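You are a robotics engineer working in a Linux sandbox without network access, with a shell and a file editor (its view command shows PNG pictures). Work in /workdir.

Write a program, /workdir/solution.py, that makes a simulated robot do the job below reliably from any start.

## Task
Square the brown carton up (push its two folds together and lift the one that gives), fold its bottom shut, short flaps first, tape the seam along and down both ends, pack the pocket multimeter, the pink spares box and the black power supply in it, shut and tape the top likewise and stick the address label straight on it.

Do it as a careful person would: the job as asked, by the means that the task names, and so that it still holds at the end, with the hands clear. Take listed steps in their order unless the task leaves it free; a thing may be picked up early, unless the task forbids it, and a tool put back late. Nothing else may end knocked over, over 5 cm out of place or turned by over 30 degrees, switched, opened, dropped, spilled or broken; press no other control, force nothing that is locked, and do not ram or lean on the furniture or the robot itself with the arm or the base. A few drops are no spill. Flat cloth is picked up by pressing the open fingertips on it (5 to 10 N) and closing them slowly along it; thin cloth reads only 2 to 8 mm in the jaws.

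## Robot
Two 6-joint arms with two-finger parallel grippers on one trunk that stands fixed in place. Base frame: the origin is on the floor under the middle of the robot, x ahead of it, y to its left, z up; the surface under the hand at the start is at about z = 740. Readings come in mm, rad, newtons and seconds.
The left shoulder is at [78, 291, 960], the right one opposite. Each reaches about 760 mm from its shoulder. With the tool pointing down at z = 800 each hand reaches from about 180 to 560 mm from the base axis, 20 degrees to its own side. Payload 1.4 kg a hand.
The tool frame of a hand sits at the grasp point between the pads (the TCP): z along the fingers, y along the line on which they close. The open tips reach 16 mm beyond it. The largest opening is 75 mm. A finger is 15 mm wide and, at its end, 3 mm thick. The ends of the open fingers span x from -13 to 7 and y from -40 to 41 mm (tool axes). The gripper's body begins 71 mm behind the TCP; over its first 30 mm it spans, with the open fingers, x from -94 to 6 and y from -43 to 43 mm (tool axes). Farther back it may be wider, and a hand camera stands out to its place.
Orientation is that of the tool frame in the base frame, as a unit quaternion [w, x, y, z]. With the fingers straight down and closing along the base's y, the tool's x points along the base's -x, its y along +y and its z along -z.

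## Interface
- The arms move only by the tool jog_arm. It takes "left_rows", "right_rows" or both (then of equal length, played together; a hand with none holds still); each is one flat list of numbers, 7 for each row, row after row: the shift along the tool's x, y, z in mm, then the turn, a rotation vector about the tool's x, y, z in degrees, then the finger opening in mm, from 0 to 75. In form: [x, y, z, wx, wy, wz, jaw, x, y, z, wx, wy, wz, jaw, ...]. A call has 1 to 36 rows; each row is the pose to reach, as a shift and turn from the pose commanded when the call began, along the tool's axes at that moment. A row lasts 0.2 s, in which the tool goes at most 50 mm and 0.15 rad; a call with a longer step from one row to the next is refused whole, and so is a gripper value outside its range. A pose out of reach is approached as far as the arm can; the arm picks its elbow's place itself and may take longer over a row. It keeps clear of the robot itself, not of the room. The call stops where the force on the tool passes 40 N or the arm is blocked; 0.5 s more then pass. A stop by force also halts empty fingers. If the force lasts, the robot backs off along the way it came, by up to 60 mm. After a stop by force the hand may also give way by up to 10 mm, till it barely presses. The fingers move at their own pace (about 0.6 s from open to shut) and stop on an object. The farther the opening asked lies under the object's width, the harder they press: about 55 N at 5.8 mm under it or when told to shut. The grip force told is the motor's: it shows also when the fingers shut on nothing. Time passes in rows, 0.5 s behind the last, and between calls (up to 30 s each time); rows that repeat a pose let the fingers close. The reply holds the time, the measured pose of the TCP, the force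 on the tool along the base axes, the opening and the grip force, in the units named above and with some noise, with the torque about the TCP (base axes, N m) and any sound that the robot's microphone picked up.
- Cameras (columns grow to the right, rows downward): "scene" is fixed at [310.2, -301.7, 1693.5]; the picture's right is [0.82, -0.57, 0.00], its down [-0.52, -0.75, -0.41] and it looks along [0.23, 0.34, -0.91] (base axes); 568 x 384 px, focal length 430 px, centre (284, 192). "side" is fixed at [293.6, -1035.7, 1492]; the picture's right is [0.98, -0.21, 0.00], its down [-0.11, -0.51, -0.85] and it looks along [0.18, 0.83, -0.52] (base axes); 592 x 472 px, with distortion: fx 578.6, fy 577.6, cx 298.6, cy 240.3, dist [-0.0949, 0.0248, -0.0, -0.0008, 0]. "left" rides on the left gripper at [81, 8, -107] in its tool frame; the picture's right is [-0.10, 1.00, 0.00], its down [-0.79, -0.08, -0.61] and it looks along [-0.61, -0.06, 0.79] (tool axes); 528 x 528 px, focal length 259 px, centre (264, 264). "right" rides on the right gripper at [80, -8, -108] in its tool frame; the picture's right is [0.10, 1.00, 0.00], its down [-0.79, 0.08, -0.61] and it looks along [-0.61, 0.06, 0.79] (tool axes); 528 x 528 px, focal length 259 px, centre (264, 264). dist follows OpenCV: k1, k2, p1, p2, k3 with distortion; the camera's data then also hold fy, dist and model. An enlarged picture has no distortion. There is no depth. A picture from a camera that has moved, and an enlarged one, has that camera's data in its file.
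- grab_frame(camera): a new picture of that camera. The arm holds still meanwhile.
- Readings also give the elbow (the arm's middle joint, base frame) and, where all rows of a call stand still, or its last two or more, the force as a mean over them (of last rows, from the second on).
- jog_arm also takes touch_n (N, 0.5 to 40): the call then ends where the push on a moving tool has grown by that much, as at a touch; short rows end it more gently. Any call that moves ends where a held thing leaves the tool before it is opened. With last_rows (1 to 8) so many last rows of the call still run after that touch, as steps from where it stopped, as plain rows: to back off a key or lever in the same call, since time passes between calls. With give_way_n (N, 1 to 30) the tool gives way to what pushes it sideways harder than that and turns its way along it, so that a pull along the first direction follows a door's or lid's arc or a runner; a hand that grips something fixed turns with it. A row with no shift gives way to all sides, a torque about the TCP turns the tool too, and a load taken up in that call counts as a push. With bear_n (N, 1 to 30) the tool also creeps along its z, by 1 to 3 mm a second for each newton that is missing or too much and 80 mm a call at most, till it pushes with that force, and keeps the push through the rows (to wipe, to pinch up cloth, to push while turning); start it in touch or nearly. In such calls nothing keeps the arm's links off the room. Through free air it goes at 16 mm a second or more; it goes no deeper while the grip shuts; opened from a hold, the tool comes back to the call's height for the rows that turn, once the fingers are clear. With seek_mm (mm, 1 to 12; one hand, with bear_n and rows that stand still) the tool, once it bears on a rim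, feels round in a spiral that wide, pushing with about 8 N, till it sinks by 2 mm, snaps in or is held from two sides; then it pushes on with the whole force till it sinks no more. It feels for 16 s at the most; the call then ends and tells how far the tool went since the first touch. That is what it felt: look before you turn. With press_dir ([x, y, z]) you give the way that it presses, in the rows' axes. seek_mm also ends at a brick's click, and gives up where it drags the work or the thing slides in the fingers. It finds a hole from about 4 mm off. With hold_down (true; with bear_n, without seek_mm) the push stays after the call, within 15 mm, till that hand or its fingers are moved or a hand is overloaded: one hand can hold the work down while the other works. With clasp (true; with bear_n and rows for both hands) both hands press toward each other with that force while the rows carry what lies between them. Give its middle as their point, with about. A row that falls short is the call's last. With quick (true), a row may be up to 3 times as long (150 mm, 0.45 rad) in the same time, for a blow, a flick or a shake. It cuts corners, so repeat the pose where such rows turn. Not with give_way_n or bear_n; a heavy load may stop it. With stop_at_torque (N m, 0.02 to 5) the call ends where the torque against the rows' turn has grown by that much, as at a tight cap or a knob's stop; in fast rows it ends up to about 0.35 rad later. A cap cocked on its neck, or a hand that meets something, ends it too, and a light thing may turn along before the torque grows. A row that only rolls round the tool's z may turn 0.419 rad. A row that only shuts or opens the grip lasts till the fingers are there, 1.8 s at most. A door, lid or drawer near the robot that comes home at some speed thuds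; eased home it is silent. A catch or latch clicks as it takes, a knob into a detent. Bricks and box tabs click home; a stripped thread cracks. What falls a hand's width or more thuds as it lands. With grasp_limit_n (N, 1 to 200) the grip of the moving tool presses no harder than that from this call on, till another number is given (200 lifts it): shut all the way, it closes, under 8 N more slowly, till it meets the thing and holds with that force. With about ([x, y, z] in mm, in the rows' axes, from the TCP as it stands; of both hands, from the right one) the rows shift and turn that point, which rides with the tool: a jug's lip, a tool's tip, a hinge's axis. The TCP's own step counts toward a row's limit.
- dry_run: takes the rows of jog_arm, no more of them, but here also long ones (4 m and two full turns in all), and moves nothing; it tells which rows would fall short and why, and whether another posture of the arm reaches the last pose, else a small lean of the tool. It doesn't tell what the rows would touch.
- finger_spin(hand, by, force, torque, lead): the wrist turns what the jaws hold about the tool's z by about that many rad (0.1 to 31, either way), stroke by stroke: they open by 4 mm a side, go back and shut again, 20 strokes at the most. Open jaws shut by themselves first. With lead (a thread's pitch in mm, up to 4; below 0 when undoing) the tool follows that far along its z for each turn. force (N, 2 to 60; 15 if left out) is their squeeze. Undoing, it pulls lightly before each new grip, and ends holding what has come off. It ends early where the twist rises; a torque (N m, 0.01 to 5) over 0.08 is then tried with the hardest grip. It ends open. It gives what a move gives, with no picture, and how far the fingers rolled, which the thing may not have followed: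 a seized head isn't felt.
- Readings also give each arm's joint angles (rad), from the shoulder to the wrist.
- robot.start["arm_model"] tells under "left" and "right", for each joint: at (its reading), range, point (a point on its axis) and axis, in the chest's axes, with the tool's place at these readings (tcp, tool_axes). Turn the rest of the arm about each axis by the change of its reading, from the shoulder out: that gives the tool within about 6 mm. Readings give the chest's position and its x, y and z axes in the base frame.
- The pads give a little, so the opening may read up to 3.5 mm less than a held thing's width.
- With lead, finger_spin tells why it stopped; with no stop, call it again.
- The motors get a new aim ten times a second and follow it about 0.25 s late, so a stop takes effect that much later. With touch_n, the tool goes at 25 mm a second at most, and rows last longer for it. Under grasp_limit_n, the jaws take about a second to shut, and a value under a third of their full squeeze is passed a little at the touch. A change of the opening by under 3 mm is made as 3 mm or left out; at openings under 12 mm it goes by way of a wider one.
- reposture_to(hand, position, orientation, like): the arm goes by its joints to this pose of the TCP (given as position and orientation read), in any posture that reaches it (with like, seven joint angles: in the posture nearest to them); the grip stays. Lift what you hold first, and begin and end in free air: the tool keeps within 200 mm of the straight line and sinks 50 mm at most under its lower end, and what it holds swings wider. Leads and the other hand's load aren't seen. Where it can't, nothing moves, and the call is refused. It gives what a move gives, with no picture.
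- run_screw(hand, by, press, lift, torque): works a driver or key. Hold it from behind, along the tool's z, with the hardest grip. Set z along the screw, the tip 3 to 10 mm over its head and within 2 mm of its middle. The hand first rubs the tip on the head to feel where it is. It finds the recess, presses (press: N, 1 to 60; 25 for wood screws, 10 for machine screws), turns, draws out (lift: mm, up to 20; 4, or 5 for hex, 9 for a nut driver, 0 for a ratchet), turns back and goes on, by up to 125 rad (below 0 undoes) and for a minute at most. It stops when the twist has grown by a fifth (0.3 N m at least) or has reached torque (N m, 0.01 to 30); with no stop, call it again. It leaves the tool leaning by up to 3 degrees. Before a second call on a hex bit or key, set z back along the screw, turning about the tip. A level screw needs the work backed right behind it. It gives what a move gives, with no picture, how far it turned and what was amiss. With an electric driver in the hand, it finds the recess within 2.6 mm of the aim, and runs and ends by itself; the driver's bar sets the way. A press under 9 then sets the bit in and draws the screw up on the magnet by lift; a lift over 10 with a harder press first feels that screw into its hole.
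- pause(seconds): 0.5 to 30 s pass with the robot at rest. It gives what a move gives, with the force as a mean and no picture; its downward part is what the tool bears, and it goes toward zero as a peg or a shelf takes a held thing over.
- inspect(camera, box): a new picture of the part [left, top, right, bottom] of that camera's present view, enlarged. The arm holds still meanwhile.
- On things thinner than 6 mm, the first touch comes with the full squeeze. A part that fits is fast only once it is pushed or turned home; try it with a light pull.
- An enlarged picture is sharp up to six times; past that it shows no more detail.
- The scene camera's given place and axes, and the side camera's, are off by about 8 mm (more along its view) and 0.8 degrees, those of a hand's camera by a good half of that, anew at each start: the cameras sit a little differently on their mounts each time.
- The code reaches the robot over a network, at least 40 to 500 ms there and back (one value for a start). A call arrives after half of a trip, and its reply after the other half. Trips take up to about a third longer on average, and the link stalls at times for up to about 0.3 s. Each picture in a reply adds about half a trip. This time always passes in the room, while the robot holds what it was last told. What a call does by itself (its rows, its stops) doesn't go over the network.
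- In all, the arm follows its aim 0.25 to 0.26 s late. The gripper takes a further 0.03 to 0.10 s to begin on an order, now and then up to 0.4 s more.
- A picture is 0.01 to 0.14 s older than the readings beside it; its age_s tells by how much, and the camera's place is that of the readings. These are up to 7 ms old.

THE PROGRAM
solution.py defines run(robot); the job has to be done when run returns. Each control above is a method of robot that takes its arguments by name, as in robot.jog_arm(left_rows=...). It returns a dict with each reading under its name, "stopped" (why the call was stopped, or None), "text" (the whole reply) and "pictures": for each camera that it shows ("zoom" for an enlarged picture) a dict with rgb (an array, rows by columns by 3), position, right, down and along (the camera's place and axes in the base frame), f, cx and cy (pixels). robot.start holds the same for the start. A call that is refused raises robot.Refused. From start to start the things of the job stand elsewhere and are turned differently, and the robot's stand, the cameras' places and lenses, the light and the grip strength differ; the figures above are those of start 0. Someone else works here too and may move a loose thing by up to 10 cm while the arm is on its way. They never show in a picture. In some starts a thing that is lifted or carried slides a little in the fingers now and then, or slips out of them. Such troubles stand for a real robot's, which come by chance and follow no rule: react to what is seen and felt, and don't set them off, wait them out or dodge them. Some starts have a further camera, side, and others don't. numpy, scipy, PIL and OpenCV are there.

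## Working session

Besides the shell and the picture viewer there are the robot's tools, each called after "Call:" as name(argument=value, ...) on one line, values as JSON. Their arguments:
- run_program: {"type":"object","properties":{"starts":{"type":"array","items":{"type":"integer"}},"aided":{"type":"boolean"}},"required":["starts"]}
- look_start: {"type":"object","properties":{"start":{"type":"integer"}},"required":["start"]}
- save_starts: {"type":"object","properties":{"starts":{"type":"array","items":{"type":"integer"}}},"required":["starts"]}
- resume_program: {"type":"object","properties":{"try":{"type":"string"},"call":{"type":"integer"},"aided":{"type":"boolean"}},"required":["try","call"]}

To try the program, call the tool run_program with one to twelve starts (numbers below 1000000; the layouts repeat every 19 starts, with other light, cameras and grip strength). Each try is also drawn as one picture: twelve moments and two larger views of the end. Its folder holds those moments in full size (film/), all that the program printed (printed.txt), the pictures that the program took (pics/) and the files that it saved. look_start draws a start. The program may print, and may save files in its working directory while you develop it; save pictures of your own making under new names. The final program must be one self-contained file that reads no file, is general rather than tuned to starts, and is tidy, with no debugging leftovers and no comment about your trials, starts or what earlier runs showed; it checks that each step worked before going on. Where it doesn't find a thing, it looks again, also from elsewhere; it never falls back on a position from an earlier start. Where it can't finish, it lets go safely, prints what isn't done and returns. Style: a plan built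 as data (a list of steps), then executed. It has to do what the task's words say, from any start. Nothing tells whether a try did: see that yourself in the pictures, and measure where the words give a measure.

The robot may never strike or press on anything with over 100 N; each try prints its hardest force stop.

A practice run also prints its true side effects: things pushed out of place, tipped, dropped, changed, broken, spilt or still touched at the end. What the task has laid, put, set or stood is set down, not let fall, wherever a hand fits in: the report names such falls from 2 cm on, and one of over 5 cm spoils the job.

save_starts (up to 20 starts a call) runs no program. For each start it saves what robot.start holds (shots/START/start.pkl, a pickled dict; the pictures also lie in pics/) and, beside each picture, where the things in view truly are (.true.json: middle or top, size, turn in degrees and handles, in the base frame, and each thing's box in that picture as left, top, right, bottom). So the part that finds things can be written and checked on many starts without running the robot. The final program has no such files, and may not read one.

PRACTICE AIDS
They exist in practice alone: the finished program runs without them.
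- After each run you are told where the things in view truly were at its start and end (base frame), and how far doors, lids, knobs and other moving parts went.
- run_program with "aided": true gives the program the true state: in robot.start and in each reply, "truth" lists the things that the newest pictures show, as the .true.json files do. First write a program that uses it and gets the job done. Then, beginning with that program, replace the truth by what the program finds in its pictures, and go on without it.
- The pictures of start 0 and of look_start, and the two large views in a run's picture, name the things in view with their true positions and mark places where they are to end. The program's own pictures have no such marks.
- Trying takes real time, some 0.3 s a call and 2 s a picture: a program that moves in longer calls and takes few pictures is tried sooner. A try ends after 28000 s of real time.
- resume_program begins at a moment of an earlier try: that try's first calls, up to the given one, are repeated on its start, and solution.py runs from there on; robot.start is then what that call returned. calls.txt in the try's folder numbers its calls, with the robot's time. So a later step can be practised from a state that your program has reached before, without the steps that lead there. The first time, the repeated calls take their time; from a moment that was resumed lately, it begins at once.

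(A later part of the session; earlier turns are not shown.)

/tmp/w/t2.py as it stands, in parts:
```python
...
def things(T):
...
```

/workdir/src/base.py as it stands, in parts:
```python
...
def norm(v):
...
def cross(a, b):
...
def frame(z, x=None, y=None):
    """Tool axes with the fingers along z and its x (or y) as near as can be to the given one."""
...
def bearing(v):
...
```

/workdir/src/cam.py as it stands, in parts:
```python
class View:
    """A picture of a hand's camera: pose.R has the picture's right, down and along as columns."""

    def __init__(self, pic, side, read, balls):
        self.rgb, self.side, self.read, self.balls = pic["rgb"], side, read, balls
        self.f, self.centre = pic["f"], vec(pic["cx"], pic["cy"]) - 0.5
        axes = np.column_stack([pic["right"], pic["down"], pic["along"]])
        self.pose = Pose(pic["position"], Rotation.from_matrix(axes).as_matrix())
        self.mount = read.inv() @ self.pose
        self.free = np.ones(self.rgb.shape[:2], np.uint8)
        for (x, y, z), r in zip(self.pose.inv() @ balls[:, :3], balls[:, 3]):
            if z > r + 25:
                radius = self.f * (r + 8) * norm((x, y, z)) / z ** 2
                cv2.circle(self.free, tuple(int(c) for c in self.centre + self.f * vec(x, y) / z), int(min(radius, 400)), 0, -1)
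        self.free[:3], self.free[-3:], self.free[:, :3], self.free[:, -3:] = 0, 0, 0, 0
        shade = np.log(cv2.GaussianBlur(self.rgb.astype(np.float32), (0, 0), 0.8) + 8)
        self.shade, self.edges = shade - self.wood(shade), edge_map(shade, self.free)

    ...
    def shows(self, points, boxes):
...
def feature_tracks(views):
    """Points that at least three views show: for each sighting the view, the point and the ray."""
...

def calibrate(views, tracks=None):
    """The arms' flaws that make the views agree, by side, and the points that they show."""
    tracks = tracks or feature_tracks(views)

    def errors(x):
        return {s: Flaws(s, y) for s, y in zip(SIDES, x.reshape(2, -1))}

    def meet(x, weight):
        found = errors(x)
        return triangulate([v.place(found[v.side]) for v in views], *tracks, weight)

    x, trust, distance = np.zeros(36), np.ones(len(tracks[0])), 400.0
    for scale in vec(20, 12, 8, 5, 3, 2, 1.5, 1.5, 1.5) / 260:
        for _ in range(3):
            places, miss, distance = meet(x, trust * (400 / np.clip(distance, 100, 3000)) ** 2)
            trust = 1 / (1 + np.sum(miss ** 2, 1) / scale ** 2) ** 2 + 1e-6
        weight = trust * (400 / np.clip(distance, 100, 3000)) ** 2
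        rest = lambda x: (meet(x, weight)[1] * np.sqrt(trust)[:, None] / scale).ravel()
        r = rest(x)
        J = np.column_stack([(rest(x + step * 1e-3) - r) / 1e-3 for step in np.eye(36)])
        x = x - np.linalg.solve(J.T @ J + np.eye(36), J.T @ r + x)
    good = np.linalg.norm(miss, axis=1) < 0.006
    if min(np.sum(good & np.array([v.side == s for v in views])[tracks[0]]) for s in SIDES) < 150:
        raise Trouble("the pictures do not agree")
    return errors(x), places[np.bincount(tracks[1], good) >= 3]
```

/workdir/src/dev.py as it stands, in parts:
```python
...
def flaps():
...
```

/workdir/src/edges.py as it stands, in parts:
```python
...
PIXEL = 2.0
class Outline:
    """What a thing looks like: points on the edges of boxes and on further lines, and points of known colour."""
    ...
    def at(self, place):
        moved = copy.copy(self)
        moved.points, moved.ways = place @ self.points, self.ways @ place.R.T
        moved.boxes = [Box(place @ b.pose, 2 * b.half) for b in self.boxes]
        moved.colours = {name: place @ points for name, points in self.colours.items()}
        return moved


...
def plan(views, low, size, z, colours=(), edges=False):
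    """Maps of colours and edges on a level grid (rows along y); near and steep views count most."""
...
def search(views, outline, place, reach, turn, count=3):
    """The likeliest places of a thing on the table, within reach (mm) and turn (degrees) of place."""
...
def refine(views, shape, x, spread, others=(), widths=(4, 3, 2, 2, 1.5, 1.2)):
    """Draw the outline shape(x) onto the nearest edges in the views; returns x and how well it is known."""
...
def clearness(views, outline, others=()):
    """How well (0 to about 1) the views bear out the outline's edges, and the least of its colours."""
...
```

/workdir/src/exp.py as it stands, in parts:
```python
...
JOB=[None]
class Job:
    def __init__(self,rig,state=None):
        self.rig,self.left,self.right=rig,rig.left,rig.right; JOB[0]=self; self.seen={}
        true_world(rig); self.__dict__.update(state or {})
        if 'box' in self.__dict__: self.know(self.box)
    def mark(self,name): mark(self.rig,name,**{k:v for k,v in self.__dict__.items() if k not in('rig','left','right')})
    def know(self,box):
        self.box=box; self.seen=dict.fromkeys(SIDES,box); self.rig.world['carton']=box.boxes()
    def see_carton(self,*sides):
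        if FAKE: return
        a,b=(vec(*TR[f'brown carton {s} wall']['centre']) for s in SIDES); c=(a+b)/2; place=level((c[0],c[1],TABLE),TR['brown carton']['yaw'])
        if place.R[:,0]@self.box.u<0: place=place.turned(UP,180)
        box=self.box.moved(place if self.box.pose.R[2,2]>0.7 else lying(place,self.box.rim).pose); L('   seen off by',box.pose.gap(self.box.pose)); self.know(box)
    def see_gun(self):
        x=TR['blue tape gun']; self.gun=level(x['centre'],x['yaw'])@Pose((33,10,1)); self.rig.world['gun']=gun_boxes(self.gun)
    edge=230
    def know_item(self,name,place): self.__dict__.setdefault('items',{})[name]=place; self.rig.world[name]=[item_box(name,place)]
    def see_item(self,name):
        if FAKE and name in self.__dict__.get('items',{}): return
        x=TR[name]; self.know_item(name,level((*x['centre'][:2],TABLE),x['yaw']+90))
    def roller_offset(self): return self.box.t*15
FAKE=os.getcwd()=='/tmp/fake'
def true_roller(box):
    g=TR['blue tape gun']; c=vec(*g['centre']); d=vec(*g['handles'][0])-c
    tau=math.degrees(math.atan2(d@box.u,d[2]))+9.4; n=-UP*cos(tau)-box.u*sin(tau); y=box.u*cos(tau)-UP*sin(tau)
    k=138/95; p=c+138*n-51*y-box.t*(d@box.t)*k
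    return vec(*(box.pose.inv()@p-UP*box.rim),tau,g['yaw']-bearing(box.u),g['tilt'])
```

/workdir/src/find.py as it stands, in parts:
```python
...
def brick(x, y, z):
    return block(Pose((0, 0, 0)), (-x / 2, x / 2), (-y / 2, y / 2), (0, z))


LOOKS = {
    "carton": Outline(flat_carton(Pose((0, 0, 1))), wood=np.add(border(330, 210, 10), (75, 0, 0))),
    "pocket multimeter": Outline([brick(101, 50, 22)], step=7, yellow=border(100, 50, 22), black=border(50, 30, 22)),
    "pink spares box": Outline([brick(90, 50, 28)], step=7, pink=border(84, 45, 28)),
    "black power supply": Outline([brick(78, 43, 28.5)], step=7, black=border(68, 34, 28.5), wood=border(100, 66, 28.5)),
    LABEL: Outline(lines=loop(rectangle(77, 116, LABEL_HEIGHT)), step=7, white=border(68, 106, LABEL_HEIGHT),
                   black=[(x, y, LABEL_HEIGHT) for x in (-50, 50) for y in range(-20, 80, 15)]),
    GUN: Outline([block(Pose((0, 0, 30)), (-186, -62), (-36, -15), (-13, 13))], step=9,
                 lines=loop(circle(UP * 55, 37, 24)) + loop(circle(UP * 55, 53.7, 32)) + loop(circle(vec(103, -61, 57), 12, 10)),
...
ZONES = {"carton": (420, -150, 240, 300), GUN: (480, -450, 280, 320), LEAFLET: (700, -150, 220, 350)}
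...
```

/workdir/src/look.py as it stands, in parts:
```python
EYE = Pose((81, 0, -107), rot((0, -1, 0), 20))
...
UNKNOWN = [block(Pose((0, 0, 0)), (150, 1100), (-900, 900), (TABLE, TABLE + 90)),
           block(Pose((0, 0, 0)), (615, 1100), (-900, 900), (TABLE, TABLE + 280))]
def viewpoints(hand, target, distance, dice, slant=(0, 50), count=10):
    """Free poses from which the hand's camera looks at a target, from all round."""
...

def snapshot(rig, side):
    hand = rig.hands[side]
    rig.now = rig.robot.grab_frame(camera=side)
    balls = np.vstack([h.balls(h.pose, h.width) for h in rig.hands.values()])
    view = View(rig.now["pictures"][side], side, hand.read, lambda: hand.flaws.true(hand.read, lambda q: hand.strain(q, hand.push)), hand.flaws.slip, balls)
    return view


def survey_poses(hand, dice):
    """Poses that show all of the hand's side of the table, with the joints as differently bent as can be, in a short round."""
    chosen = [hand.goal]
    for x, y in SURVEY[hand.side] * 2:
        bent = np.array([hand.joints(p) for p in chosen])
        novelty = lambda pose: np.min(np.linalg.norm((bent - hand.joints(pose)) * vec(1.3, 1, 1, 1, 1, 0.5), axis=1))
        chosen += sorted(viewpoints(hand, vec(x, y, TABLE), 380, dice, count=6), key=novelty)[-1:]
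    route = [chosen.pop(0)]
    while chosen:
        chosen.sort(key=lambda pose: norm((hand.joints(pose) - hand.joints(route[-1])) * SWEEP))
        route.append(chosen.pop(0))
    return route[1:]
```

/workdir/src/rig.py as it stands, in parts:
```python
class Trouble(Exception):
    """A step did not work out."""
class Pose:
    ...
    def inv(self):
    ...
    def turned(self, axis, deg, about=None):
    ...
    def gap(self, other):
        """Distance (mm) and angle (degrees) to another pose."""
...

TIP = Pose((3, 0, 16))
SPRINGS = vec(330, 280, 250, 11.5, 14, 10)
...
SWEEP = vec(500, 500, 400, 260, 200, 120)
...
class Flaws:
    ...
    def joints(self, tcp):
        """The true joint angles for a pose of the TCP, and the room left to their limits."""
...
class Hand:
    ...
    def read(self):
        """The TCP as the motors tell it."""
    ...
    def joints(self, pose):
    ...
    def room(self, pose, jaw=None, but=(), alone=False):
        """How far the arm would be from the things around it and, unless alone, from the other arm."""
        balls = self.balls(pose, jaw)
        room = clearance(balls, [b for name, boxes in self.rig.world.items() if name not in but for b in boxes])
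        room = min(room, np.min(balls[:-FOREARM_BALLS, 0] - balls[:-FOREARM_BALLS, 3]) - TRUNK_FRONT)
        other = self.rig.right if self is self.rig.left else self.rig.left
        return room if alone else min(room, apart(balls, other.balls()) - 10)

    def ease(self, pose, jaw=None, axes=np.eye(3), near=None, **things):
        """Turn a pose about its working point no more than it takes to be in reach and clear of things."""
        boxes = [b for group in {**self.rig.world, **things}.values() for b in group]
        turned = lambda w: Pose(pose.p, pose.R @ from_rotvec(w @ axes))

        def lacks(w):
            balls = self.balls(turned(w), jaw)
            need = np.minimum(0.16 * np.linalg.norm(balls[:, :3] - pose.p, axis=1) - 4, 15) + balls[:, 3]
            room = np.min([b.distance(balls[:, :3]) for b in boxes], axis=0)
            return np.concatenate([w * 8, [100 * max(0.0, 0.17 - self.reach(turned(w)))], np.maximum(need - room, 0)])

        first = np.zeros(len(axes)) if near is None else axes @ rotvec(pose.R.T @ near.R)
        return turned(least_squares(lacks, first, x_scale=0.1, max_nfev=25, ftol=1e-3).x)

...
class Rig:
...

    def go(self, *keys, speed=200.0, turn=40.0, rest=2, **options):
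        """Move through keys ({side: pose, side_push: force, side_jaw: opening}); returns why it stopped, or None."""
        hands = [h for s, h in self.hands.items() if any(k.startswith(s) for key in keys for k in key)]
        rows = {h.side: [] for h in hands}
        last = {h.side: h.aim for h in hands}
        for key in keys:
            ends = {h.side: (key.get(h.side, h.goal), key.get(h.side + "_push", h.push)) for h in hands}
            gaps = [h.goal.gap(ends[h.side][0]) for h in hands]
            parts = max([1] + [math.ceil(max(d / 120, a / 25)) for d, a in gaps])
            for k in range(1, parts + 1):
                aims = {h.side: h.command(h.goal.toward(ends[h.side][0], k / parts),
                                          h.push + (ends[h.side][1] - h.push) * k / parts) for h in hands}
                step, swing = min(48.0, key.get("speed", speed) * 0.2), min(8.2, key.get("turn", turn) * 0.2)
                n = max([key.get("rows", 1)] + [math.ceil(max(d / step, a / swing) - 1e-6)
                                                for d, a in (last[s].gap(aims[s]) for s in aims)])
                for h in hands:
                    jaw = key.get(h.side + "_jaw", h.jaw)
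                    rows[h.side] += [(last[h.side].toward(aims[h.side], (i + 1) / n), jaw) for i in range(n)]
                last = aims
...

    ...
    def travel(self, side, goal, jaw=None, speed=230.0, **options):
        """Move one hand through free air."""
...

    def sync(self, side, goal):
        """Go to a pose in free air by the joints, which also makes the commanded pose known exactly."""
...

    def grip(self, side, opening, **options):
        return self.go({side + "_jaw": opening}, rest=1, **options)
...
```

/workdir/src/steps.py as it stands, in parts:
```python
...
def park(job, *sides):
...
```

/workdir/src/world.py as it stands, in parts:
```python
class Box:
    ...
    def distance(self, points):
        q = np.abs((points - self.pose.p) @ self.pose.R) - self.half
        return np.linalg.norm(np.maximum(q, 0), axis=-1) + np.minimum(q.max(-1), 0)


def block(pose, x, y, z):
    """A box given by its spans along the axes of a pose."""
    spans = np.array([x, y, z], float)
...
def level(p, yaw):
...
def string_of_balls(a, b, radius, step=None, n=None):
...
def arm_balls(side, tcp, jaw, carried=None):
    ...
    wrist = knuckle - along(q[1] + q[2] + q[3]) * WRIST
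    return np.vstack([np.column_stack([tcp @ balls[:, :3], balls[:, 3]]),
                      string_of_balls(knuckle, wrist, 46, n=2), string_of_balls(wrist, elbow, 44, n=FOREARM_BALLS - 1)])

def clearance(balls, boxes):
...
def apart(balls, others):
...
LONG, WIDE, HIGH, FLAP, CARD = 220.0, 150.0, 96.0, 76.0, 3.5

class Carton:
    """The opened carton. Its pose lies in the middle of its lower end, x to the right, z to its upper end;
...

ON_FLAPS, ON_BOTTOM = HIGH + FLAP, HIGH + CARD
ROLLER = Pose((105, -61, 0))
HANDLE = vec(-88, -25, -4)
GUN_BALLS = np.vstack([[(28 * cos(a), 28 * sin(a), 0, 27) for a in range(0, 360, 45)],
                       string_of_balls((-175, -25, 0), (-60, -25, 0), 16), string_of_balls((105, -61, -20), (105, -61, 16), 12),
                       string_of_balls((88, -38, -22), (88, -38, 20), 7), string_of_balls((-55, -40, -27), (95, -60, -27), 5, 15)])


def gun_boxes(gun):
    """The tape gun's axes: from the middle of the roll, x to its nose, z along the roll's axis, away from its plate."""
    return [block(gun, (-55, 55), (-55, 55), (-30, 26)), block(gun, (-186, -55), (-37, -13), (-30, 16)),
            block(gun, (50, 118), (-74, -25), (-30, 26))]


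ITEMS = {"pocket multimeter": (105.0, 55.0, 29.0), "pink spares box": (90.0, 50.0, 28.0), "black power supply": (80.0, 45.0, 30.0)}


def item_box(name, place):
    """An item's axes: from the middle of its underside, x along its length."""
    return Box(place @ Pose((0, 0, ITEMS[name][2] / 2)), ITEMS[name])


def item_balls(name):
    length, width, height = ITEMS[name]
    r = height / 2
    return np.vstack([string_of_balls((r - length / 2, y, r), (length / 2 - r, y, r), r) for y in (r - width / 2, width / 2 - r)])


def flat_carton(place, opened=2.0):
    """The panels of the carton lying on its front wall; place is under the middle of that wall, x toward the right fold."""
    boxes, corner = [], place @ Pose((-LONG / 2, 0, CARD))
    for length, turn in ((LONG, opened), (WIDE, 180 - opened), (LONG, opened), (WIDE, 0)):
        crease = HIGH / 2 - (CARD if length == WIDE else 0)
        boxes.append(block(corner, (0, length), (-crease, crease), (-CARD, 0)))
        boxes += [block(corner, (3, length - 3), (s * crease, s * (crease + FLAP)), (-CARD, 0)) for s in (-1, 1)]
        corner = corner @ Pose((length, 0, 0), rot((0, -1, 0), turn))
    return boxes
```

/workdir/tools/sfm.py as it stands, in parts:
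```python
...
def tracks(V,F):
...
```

```bash
cd /workdir && rm -f src/oldcam.py src/exp.py tools/{cal1,gun1,gun2,kin1,kin2,kin3,kin4,off,sfm,kfit}.py && cp src/steps.py /tmp/w/steps_old.py && python3 - <<'E'
s=open('/workdir/src/world.py').read()
a=s.index('class Carton:'); b=s.index('ROLLER = ')
s=s[:a]+'''ON_FLAPS, ON_BOTTOM = HIGH + FLAP, HIGH + CARD


class Carton:
    """The opened carton. Its pose lies in the middle of its lower end, x to the right, z to its upper end;
    rim is the height of the upper creases, skew how far it is out of square, folded how far the upper flaps are bent in."""
    PLACES = {"left": (-1, 0), "right": (1, 0), "near": (0, -1), "far": (0, 1)}

    def __init__(self, pose, rim, skew=0.0, **folded):
        self.pose, self.rim, self.skew = pose, rim, skew
        self.folded = {**dict.fromkeys(self.PLACES, 0.0), **folded}
        self.u, self.t = pose.R[:, 0], cross(UP, pose.R[:, 0])
        self.stands = pose.R[2, 2] > 0.7
        self.place = level((*(pose @ vec(0, 0, rim - HIGH / 2))[:2], TABLE), bearing(self.u))

    def bent(self, **folded):
        return Carton(self.pose, self.rim, self.skew, **{**self.folded, **folded})

    def moved(self, pose):
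        return Carton(pose, self.rim, self.skew, **self.folded)

    def at(self, x=0.0, y=0.0, z=0.0):
        return self.pose @ vec(x, y, self.rim + z)

    def flap(self, name, angle=None):
        """A flap's pose: in the middle of its crease, y outward from its face, z toward its free edge."""
        (x, y), s, c = self.PLACES[name], sin(self.skew), cos(self.skew)
        out, up = self.pose.R @ vec(x * c, y - x * s, 0), self.pose.R[:, 2]
        upright = Pose(self.at(x * LONG / 2 + y * s * WIDE / 2, y * c * WIDE / 2, -CARD * abs(x)), frame(up, y=out))
        return upright.turned(cross(out, up), self.folded[name] if angle is None else angle)

    def leaf(self, name, angle=None):
        half = (WIDE if self.PLACES[name][0] else LONG) / 2 - 3
        return block(self.flap(name, angle), (-half, half), (0, CARD), (0, FLAP))

    def boxes(self):
        parts = []
        for name, (x, _) in self.PLACES.items():
            crease, half, wall = self.flap(name, 0), (WIDE if x else LONG) / 2, HIGH - 2 * CARD * abs(x)
            parts += [self.leaf(name), block(crease, (-half, half), (0, CARD), (-wall, 0))]
            if self.rim == ON_FLAPS:
                parts.append(block(crease, (3 - half, half - 3), (0, CARD), (-wall - FLAP, -wall)))
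        return parts


def lying(place, rim, skew=0.0):
    """The carton on its side with the upper end toward the robot; place is on the table under the middle of its walls."""
    return Carton(place @ Pose((0, rim - HIGH / 2, WIDE / 2 * cos(skew) + CARD), rot((1, 0, 0), 90)), rim, skew)


def flat_carton(place, opened=2.0):
    """The panels of the carton lying on its front wall; place is under the middle of that wall, x toward the right fold."""
    boxes, corner = [], place @ Pose((-LONG / 2, 0, CARD + 1))
    for length, turn in ((LONG, opened), (WIDE, 180 - opened), (LONG, opened), (WIDE, 0)):
        crease = HIGH / 2 - (CARD if length == WIDE else 0)
        boxes.append(block(corner, (0, length), (-crease, crease), (-CARD, 0)))
        boxes += [block(corner, (3, length - 3), (s * crease, s * (crease + FLAP)), (-CARD, 0)) for s in (-1, 1)]
        corner = corner @ Pose((length, 0, 0), rot((0, -1, 0), turn))
    return boxes


def brick(x, y, z):
    return block(ORIGIN, (-x / 2, x / 2), (-y / 2, y / 2), (0, z))


def carried_along(place, balls):
    return np.column_stack([place @ balls[:, :3], balls[:, 3]])


FLAT, GUN, LABEL, LEAFLET = "flat carton", "tape gun", "address label", "leaflet"
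ITEMS = {"pocket multimeter": (105.0, 55.0, 29.0), "pink spares box": (90.0, 50.0, 28.0), "black power supply": (80.0, 45.0, 30.0)}
LABEL_HEIGHT, SHEET = 75.0, Pose((0, 0, 0), rot((-1, 0, 0), 28))

# Each thing's axes start on the table: under an item's middle (x along it), the label's middle (y into the feeder),
# the middle of the leaflet's foot (y backward) and the middle of the gun's roll (x toward its nose).
BODIES = {**{name: [brick(*size)] for name, size in ITEMS.items()},
          FLAT: [block(ORIGIN, (-110, 260), (-124, 124), (0, 13))],
          LABEL: [block(ORIGIN, (-60, 60), (-33, 85), (0, 76)), block(ORIGIN, (-39, 39), (-58, 0), (73, 77))],
          LEAFLET: [block(SHEET, (-210, 210), (0, 100), (0, 300))],
          GUN: [block(level((0, 0, 0), yaw), (-52, 52), (-24, 24), (0, 56)) for yaw in (0, 45, 90, 135)]
          + [block(ORIGIN, (-186, -55), (-37, -13), (0, 46)), block(level((0, 0, 0), -30), (50, 132), (-14, 24), (0, 58))]}
ROLLER, HANDLE = Pose((103.5, -61, 30)), vec(-88, -25.5, 26)
GUN_BALLS = np.vstack([[(28 * cos(a), 28 * sin(a), 30, 27) for a in range(0, 360, 45)],
                       string_of_balls((-175, -25, 30), (-60, -25, 30), 16), string_of_balls((104, -61, 10), (104, -61, 46), 12),
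                       string_of_balls((88, -38, 8), (88, -38, 50), 7), string_of_balls((-55, -40, 3), (95, -60, 3), 5, 15)])


def item_balls(name):
    length, width, height = ITEMS[name]
    r = height / 2
    return np.vstack([string_of_balls((r - length / 2, y, r), (length / 2 - r, y, r), r) for y in (r - width / 2, width / 2 - r)])
'''
s=s.replace('''        q = np.abs((points - self.pose.p) @ self.pose.R) - self.half
        return np.linalg.norm(np.maximum(q, 0), axis=-1) + np.minimum(q.max(-1), 0)
''','''        q = np.abs((points - self.pose.p) @ self.pose.R) - self.half
        return np.linalg.norm(np.maximum(q, 0), axis=-1) + np.minimum(q.max(-1), 0)

    def at(self, place):
        return Box(place @ self.pose, 2 * self.half)
''')
s=s.replace("block(Pose((0, 0, 0)),","block(ORIGIN,").replace("3.5\n\n\nON_FLAPS","3.5\nON_FLAPS")
s=s.replace("[np.column_stack([tcp @ balls[:, :3], balls[:, 3]]),\n                      string","[carried_along(tcp, balls),\n                      string")
open('/workdir/src/world.py','w').write(s)
s=open('/workdir/src/rig.py').read()
s=s.replace("TIP = Pose((3, 0, 16))","ORIGIN, TIP = Pose((0, 0, 0)), Pose((3, 0, 16))")
s=s.replace('''        boxes = [b for group in {**self.rig.world, **things}.values() for b in group]
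''','''        boxes = [b for group in {**self.rig.world, **things}.values() for b in group if b.distance(pose.p) < 420]
''')
s=s.replace("room = clearance(balls, [b for name, boxes in self.rig.world.items() if name not in but for b in boxes])","room = clearance(balls, self.rig.things(*but))")
s=s.replace('''    def go(self, *keys''','''    def things(self, *but):
        return [box for name, boxes in self.world.items() if name not in but for box in boxes]

    def go(self, *keys''')
a=s.index('    def sync('); b=s.index('    def grip(')
s=s[:a]+s[b:]
open('/workdir/src/rig.py','w').write(s)
s=open('/workdir/src/edges.py').read()
s=s.replace("[Box(place @ b.pose, 2 * b.half) for b in self.boxes]","[b.at(place) for b in self.boxes]")
open('/workdir/src/edges.py','w').write(s)
s=open('/workdir/src/cam.py').read()
s=s.replace('''    def __init__(self, pic, side, read, balls):
        self.rgb, self.side, self.read, self.balls = pic["rgb"], side, read, balls
''','''    def __init__(self, pic, side, read, true, slip, balls):
        self.rgb, self.side, self.read = pic["rgb"], side, read
''').replace('''        self.pose = Pose(pic["position"], Rotation.from_matrix(axes).as_matrix())
        self.mount = read.inv() @ self.pose
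''','''        self.mount = read.inv() @ Pose(pic["position"], Rotation.from_matrix(axes).as_matrix())
        self.pose = true @ self.mount @ slip
''').replace("def calibrate(views, tracks=None):","def calibrate(views):").replace("tracks = tracks or feature_tracks(views)","tracks = feature_tracks(views)")
s=s.replace('''make the views agree, by side, and the points that they show."""''','''make the views agree, by side."""''').replace("return errors(x), places[np.bincount(tracks[1], good) >= 3]","return errors(x)").replace("places, miss, distance = meet(","_, miss, distance = meet(")
open('/workdir/src/cam.py','w').write(s)
s=open('/workdir/src/find.py').read()
s=s[s.index('LOOKS = {'):].replace('"carton": Outline(flat_carton(Pose((0, 0, 1)))','FLAT: Outline(flat_carton(ORIGIN)').replace('block(Pose((0, 0, 30)), (-186, -62), (-36, -15), (-13, 13))','block(ORIGIN, (-186, -62), (-36, -15), (17, 43))')
s=s[:s.index('ZONES = ')]+'''ZONES = {**dict.fromkeys([*ITEMS, LABEL], (470, 80, 300, 300)),
         FLAT: (420, -150, 240, 280), GUN: (480, -480, 260, 280), LEAFLET: (700, -200, 220, 320)}


class Sighting:
    """Where a thing seems to be, how clear its edges and its colours are there, and how loosely the edges fix it."""

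    def __init__(self, found, edges, colours, doubt):
        self.found, self.edges, self.colours, self.doubt = found, edges, colours, max(doubt[:3])
        self.merit = edges + colours - self.doubt / 5
        self.sure = edges > 0.2 and colours > 0.3 and self.doubt < 1.2


def best_views(views, outline, count=8):
    middle = outline.points.mean(0)
    return sorted(views, key=lambda v: -v.shows(outline.points, ()).mean() / norm(v.pose.p - middle))[:count]


def locate(views, outline, place, reach, turn, others=()):
    """Search and fit a rigid thing."""
    sightings = []
    for spot in search(views, outline, place, reach, turn):
        near, put = best_views(views, outline.at(spot)), lambda x: spot @ level((x[0], x[1], 0), x[2])
        x, doubt = refine(near, lambda x: outline.at(put(x)), (0, 0, 0), (6, 6, 4), others)
        sightings.append(Sighting(put(x), *clearness(near, outline.at(put(x)), others), doubt))
    return max(sightings, key=lambda s: s.merit)


def locate_carton(views, box, reach, turn, others=()):
    """Search and fit the opened carton, with its skew and the angles of its upper flaps."""
    stance, sightings = box.place.inv() @ box.pose, []
    for spot in [box.place] + search(views, Outline(box.moved(stance).boxes()), box.place, reach, turn, 2):
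        def put(x):
            place = spot @ level((x[0], x[1], 0), x[2])
            return Carton(place if box.stands else lying(place, box.rim, x[3]).pose, box.rim, x[3], **dict(zip(box.folded, x[4:])))

        shape = lambda x: Outline(put(x).boxes(), step=10)
        spread = [6, 6, 3, 3] + [6 if angle > 15 else 2 for angle in box.folded.values()]
        x, _ = refine(views, shape, [0, 0, 0, box.skew, *box.folded.values()], spread, others, (7, 5, 4, 3))
        x[4:] = [flap_angle(views, put(x), name, others) if angle > 15 else angle for name, angle in zip(box.folded, x[4:])]
        x, doubt = refine(views, shape, x, spread, others, (2.5, 2, 1.5, 1.2))
        sightings.append(Sighting(put(x), *clearness(views, shape(x), others), doubt))
    return max(sightings, key=lambda s: s.merit)


def flap_angle(views, box, name, others=()):
    """The angle at which the edges of a flap show best."""
    others = [*others, *(b for k, b in enumerate(box.boxes()) if np.any(b.pose.p != box.leaf(name).pose.p))]
    merit = lambda angle: clearness(views, Outline([box.leaf(name, angle)], step=8), others)[0] - abs(angle - box.folded[name]) / 400
    return max(np.arange(0.0, 130.0, 2.5), key=merit)


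def table_edge(views):
    """How far ahead the table begins."""
    wooden = np.median(plan(views, vec(130, -400), (200, 300), TABLE, ["wood"])["wood"][..., 0], axis=0) > 0.4
    return 130 + PIXEL * np.argmax(np.cumsum(0.5 - np.append(False, wooden)))
'''
open('/workdir/src/find.py','w').write(s)
s=open('/workdir/src/look.py').read()
a=s.index('def snapshot'); b=s.index('def survey_poses')
s=s[:a]+s[b:].replace("block(Pose((0, 0, 0)),","block(ORIGIN,")
s=s.replace("block(Pose((0, 0, 0)),","block(ORIGIN,")
s+='''

class Job:
    """The robot, and what is known about the things on the table."""

    def __init__(self, rig):
        self.rig, self.left, self.right = rig, rig.left, rig.right
        self.places, self.box, self.dice = {}, None, np.random.default_rng(1)
        self.edge = self.work = self.gun_home = None

    def know(self, name, place):
        self.places[name], self.rig.world[name] = place, [b.at(place) for b in BODIES[name]]

    def know_carton(self, box):
        self.box, self.rig.world["carton"] = box, box.boxes()
        self.rig.world.pop(FLAT, None)

    def snapshot(self, side):
        rig, hand = self.rig, self.rig.hands[side]
        rig.now = rig.robot.grab_frame(camera=side)
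        balls = np.vstack([h.balls(h.pose, h.width) for h in rig.hands.values()])
        return View(rig.now["pictures"][side], side, hand.read, hand.pose @ hand.tool.inv(), hand.flaws.slip, balls)

    def step_back(self, side, target, distance, slant=(15, 50)):
        """Bring a hand's camera to a near-by place from which the other arm does not hide the target."""
        hand, other = self.rig.hands[side], self.right if side == "left" else self.left

        def cost(pose):
            sight = string_of_balls(target, (pose @ hand.tool.inv() @ EYE).p, 40)
            return norm((hand.joints(pose) - hand.joints(hand.goal)) * SWEEP) - 8 * min(apart(sight, other.balls()), 30)

        poses = viewpoints(hand, target, distance, self.dice, slant)
        if poses:
            self.rig.travel(side, min(poses, key=cost))

    def glances(self, target, distance, sides, afresh):
        """Views of a target and how widely to search them: from where the hands are, then from farther and farther off."""
        if not afresh:
            yield [self.snapshot(side) for side in sides], 120, 30
        for factor, reach, turn in ((1, 120, 30), (1.1, 160, 60), (1.3, 260, 180)):
            for side in sides:
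                self.step_back(side, target, distance * factor)
            yield [self.snapshot(side) for side in sides], reach, turn

    def see(self, name, *sides, afresh=False):
        """Find a thing anew; returns how far it is from where it was thought to be."""
        old, others = self.places[name], self.rig.things(name, "table")
        for views, reach, turn in self.glances(self.rig.world[name][0].pose.p, 380 if name == FLAT else 300, sides, afresh):
            sighting = locate(views, LOOKS[name], old, reach, turn, others)
            if sighting.sure:
                self.know(name, sighting.found)
                return norm(np.multiply(old.gap(sighting.found), (1, 2)))
        raise Trouble(f"the {name} is not to be seen")

    def see_carton(self, *sides, afresh=False, or_else=()):
        """Find the opened carton anew, as it is thought to be or else in one of the other given ways."""
        old, others = self.box, self.rig.things("carton", "table")
        for views, reach, turn in self.glances(old.place.p + UP * 110, 370, sides, afresh):
            sighting = max((locate_carton(views, box, reach, min(turn, 90), others) for box in (old, *or_else)), key=lambda s: s.merit)
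            if sighting.sure:
                self.know_carton(sighting.found)
                return norm(np.multiply(old.pose.gap(self.box.pose), (1, 2)))
        raise Trouble("the carton is not to be seen")

    def approach(self, keys_for, see, jaw=0):
        """Bring the hands to the first of some keys, look again from there, and follow if the thing has moved."""
        for _ in range(4):
            first = keys_for()[0]
            sides = [side for side in SIDES if side in first]
            for side in sides:
                self.rig.travel(side, first[side], jaw)
            there = [self.rig.hands[side].goal for side in sides]
            if see(*sides) < 10 and there == [self.rig.hands[side].goal for side in sides]:
                return keys_for()
            see = functools.partial(lambda see, stale, *sides: see(*sides) if stale else 0, see, there == [self.rig.hands[side].goal for side in sides])
        raise Trouble("the thing does not stay in its place")


def survey(job):
    """Look the table over from many sides, learn from that how the arms differ from their readings, and find the things."""
    rig, views = job.rig, []
    rig.world["unknown"] = UNKNOWN
    park(job, *SIDES)
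    for side in SIDES:
        for pose in survey_poses(rig.hands[side], job.dice):
            rig.travel(side, pose, 75)
            views.append(job.snapshot(side))
        park(job, side)
    flaws = calibrate(views)

    def find(name):
        for view in views:
            view.pose = view.place(flaws[view.side])
        x, y, *reach = ZONES[name]
        sighting = locate(views, LOOKS[name], level((x, y, TABLE), -90), reach, 90 if name in (*ITEMS, LEAFLET) else 180)
        if not sighting.sure:
            raise Trouble(f"the {name} is not to be seen")
        return sighting.found

    flat = find(FLAT)
    shape = lambda x: LOOKS[FLAT].at(flat @ level(x[:3], x[3]))
    (_, _, rise, _), _ = refine(best_views(views, shape(np.zeros(4)), 16), shape, np.zeros(4), (5, 5, 5, 1))
    for side, hand in rig.hands.items():
        flaws[side].base = flaws[side].base - UP * rise
        hand.flaws = flaws[side]
        hand.goal = hand.pose
    for name in LOOKS:
        job.know(name, find(name))
    job.edge, job.gun_home = table_edge(views), job.places[GUN]
    del rig.world["unknown"]
'''
open('/workdir/src/look.py','w').write(s)
E
```

```text
(no output)
```

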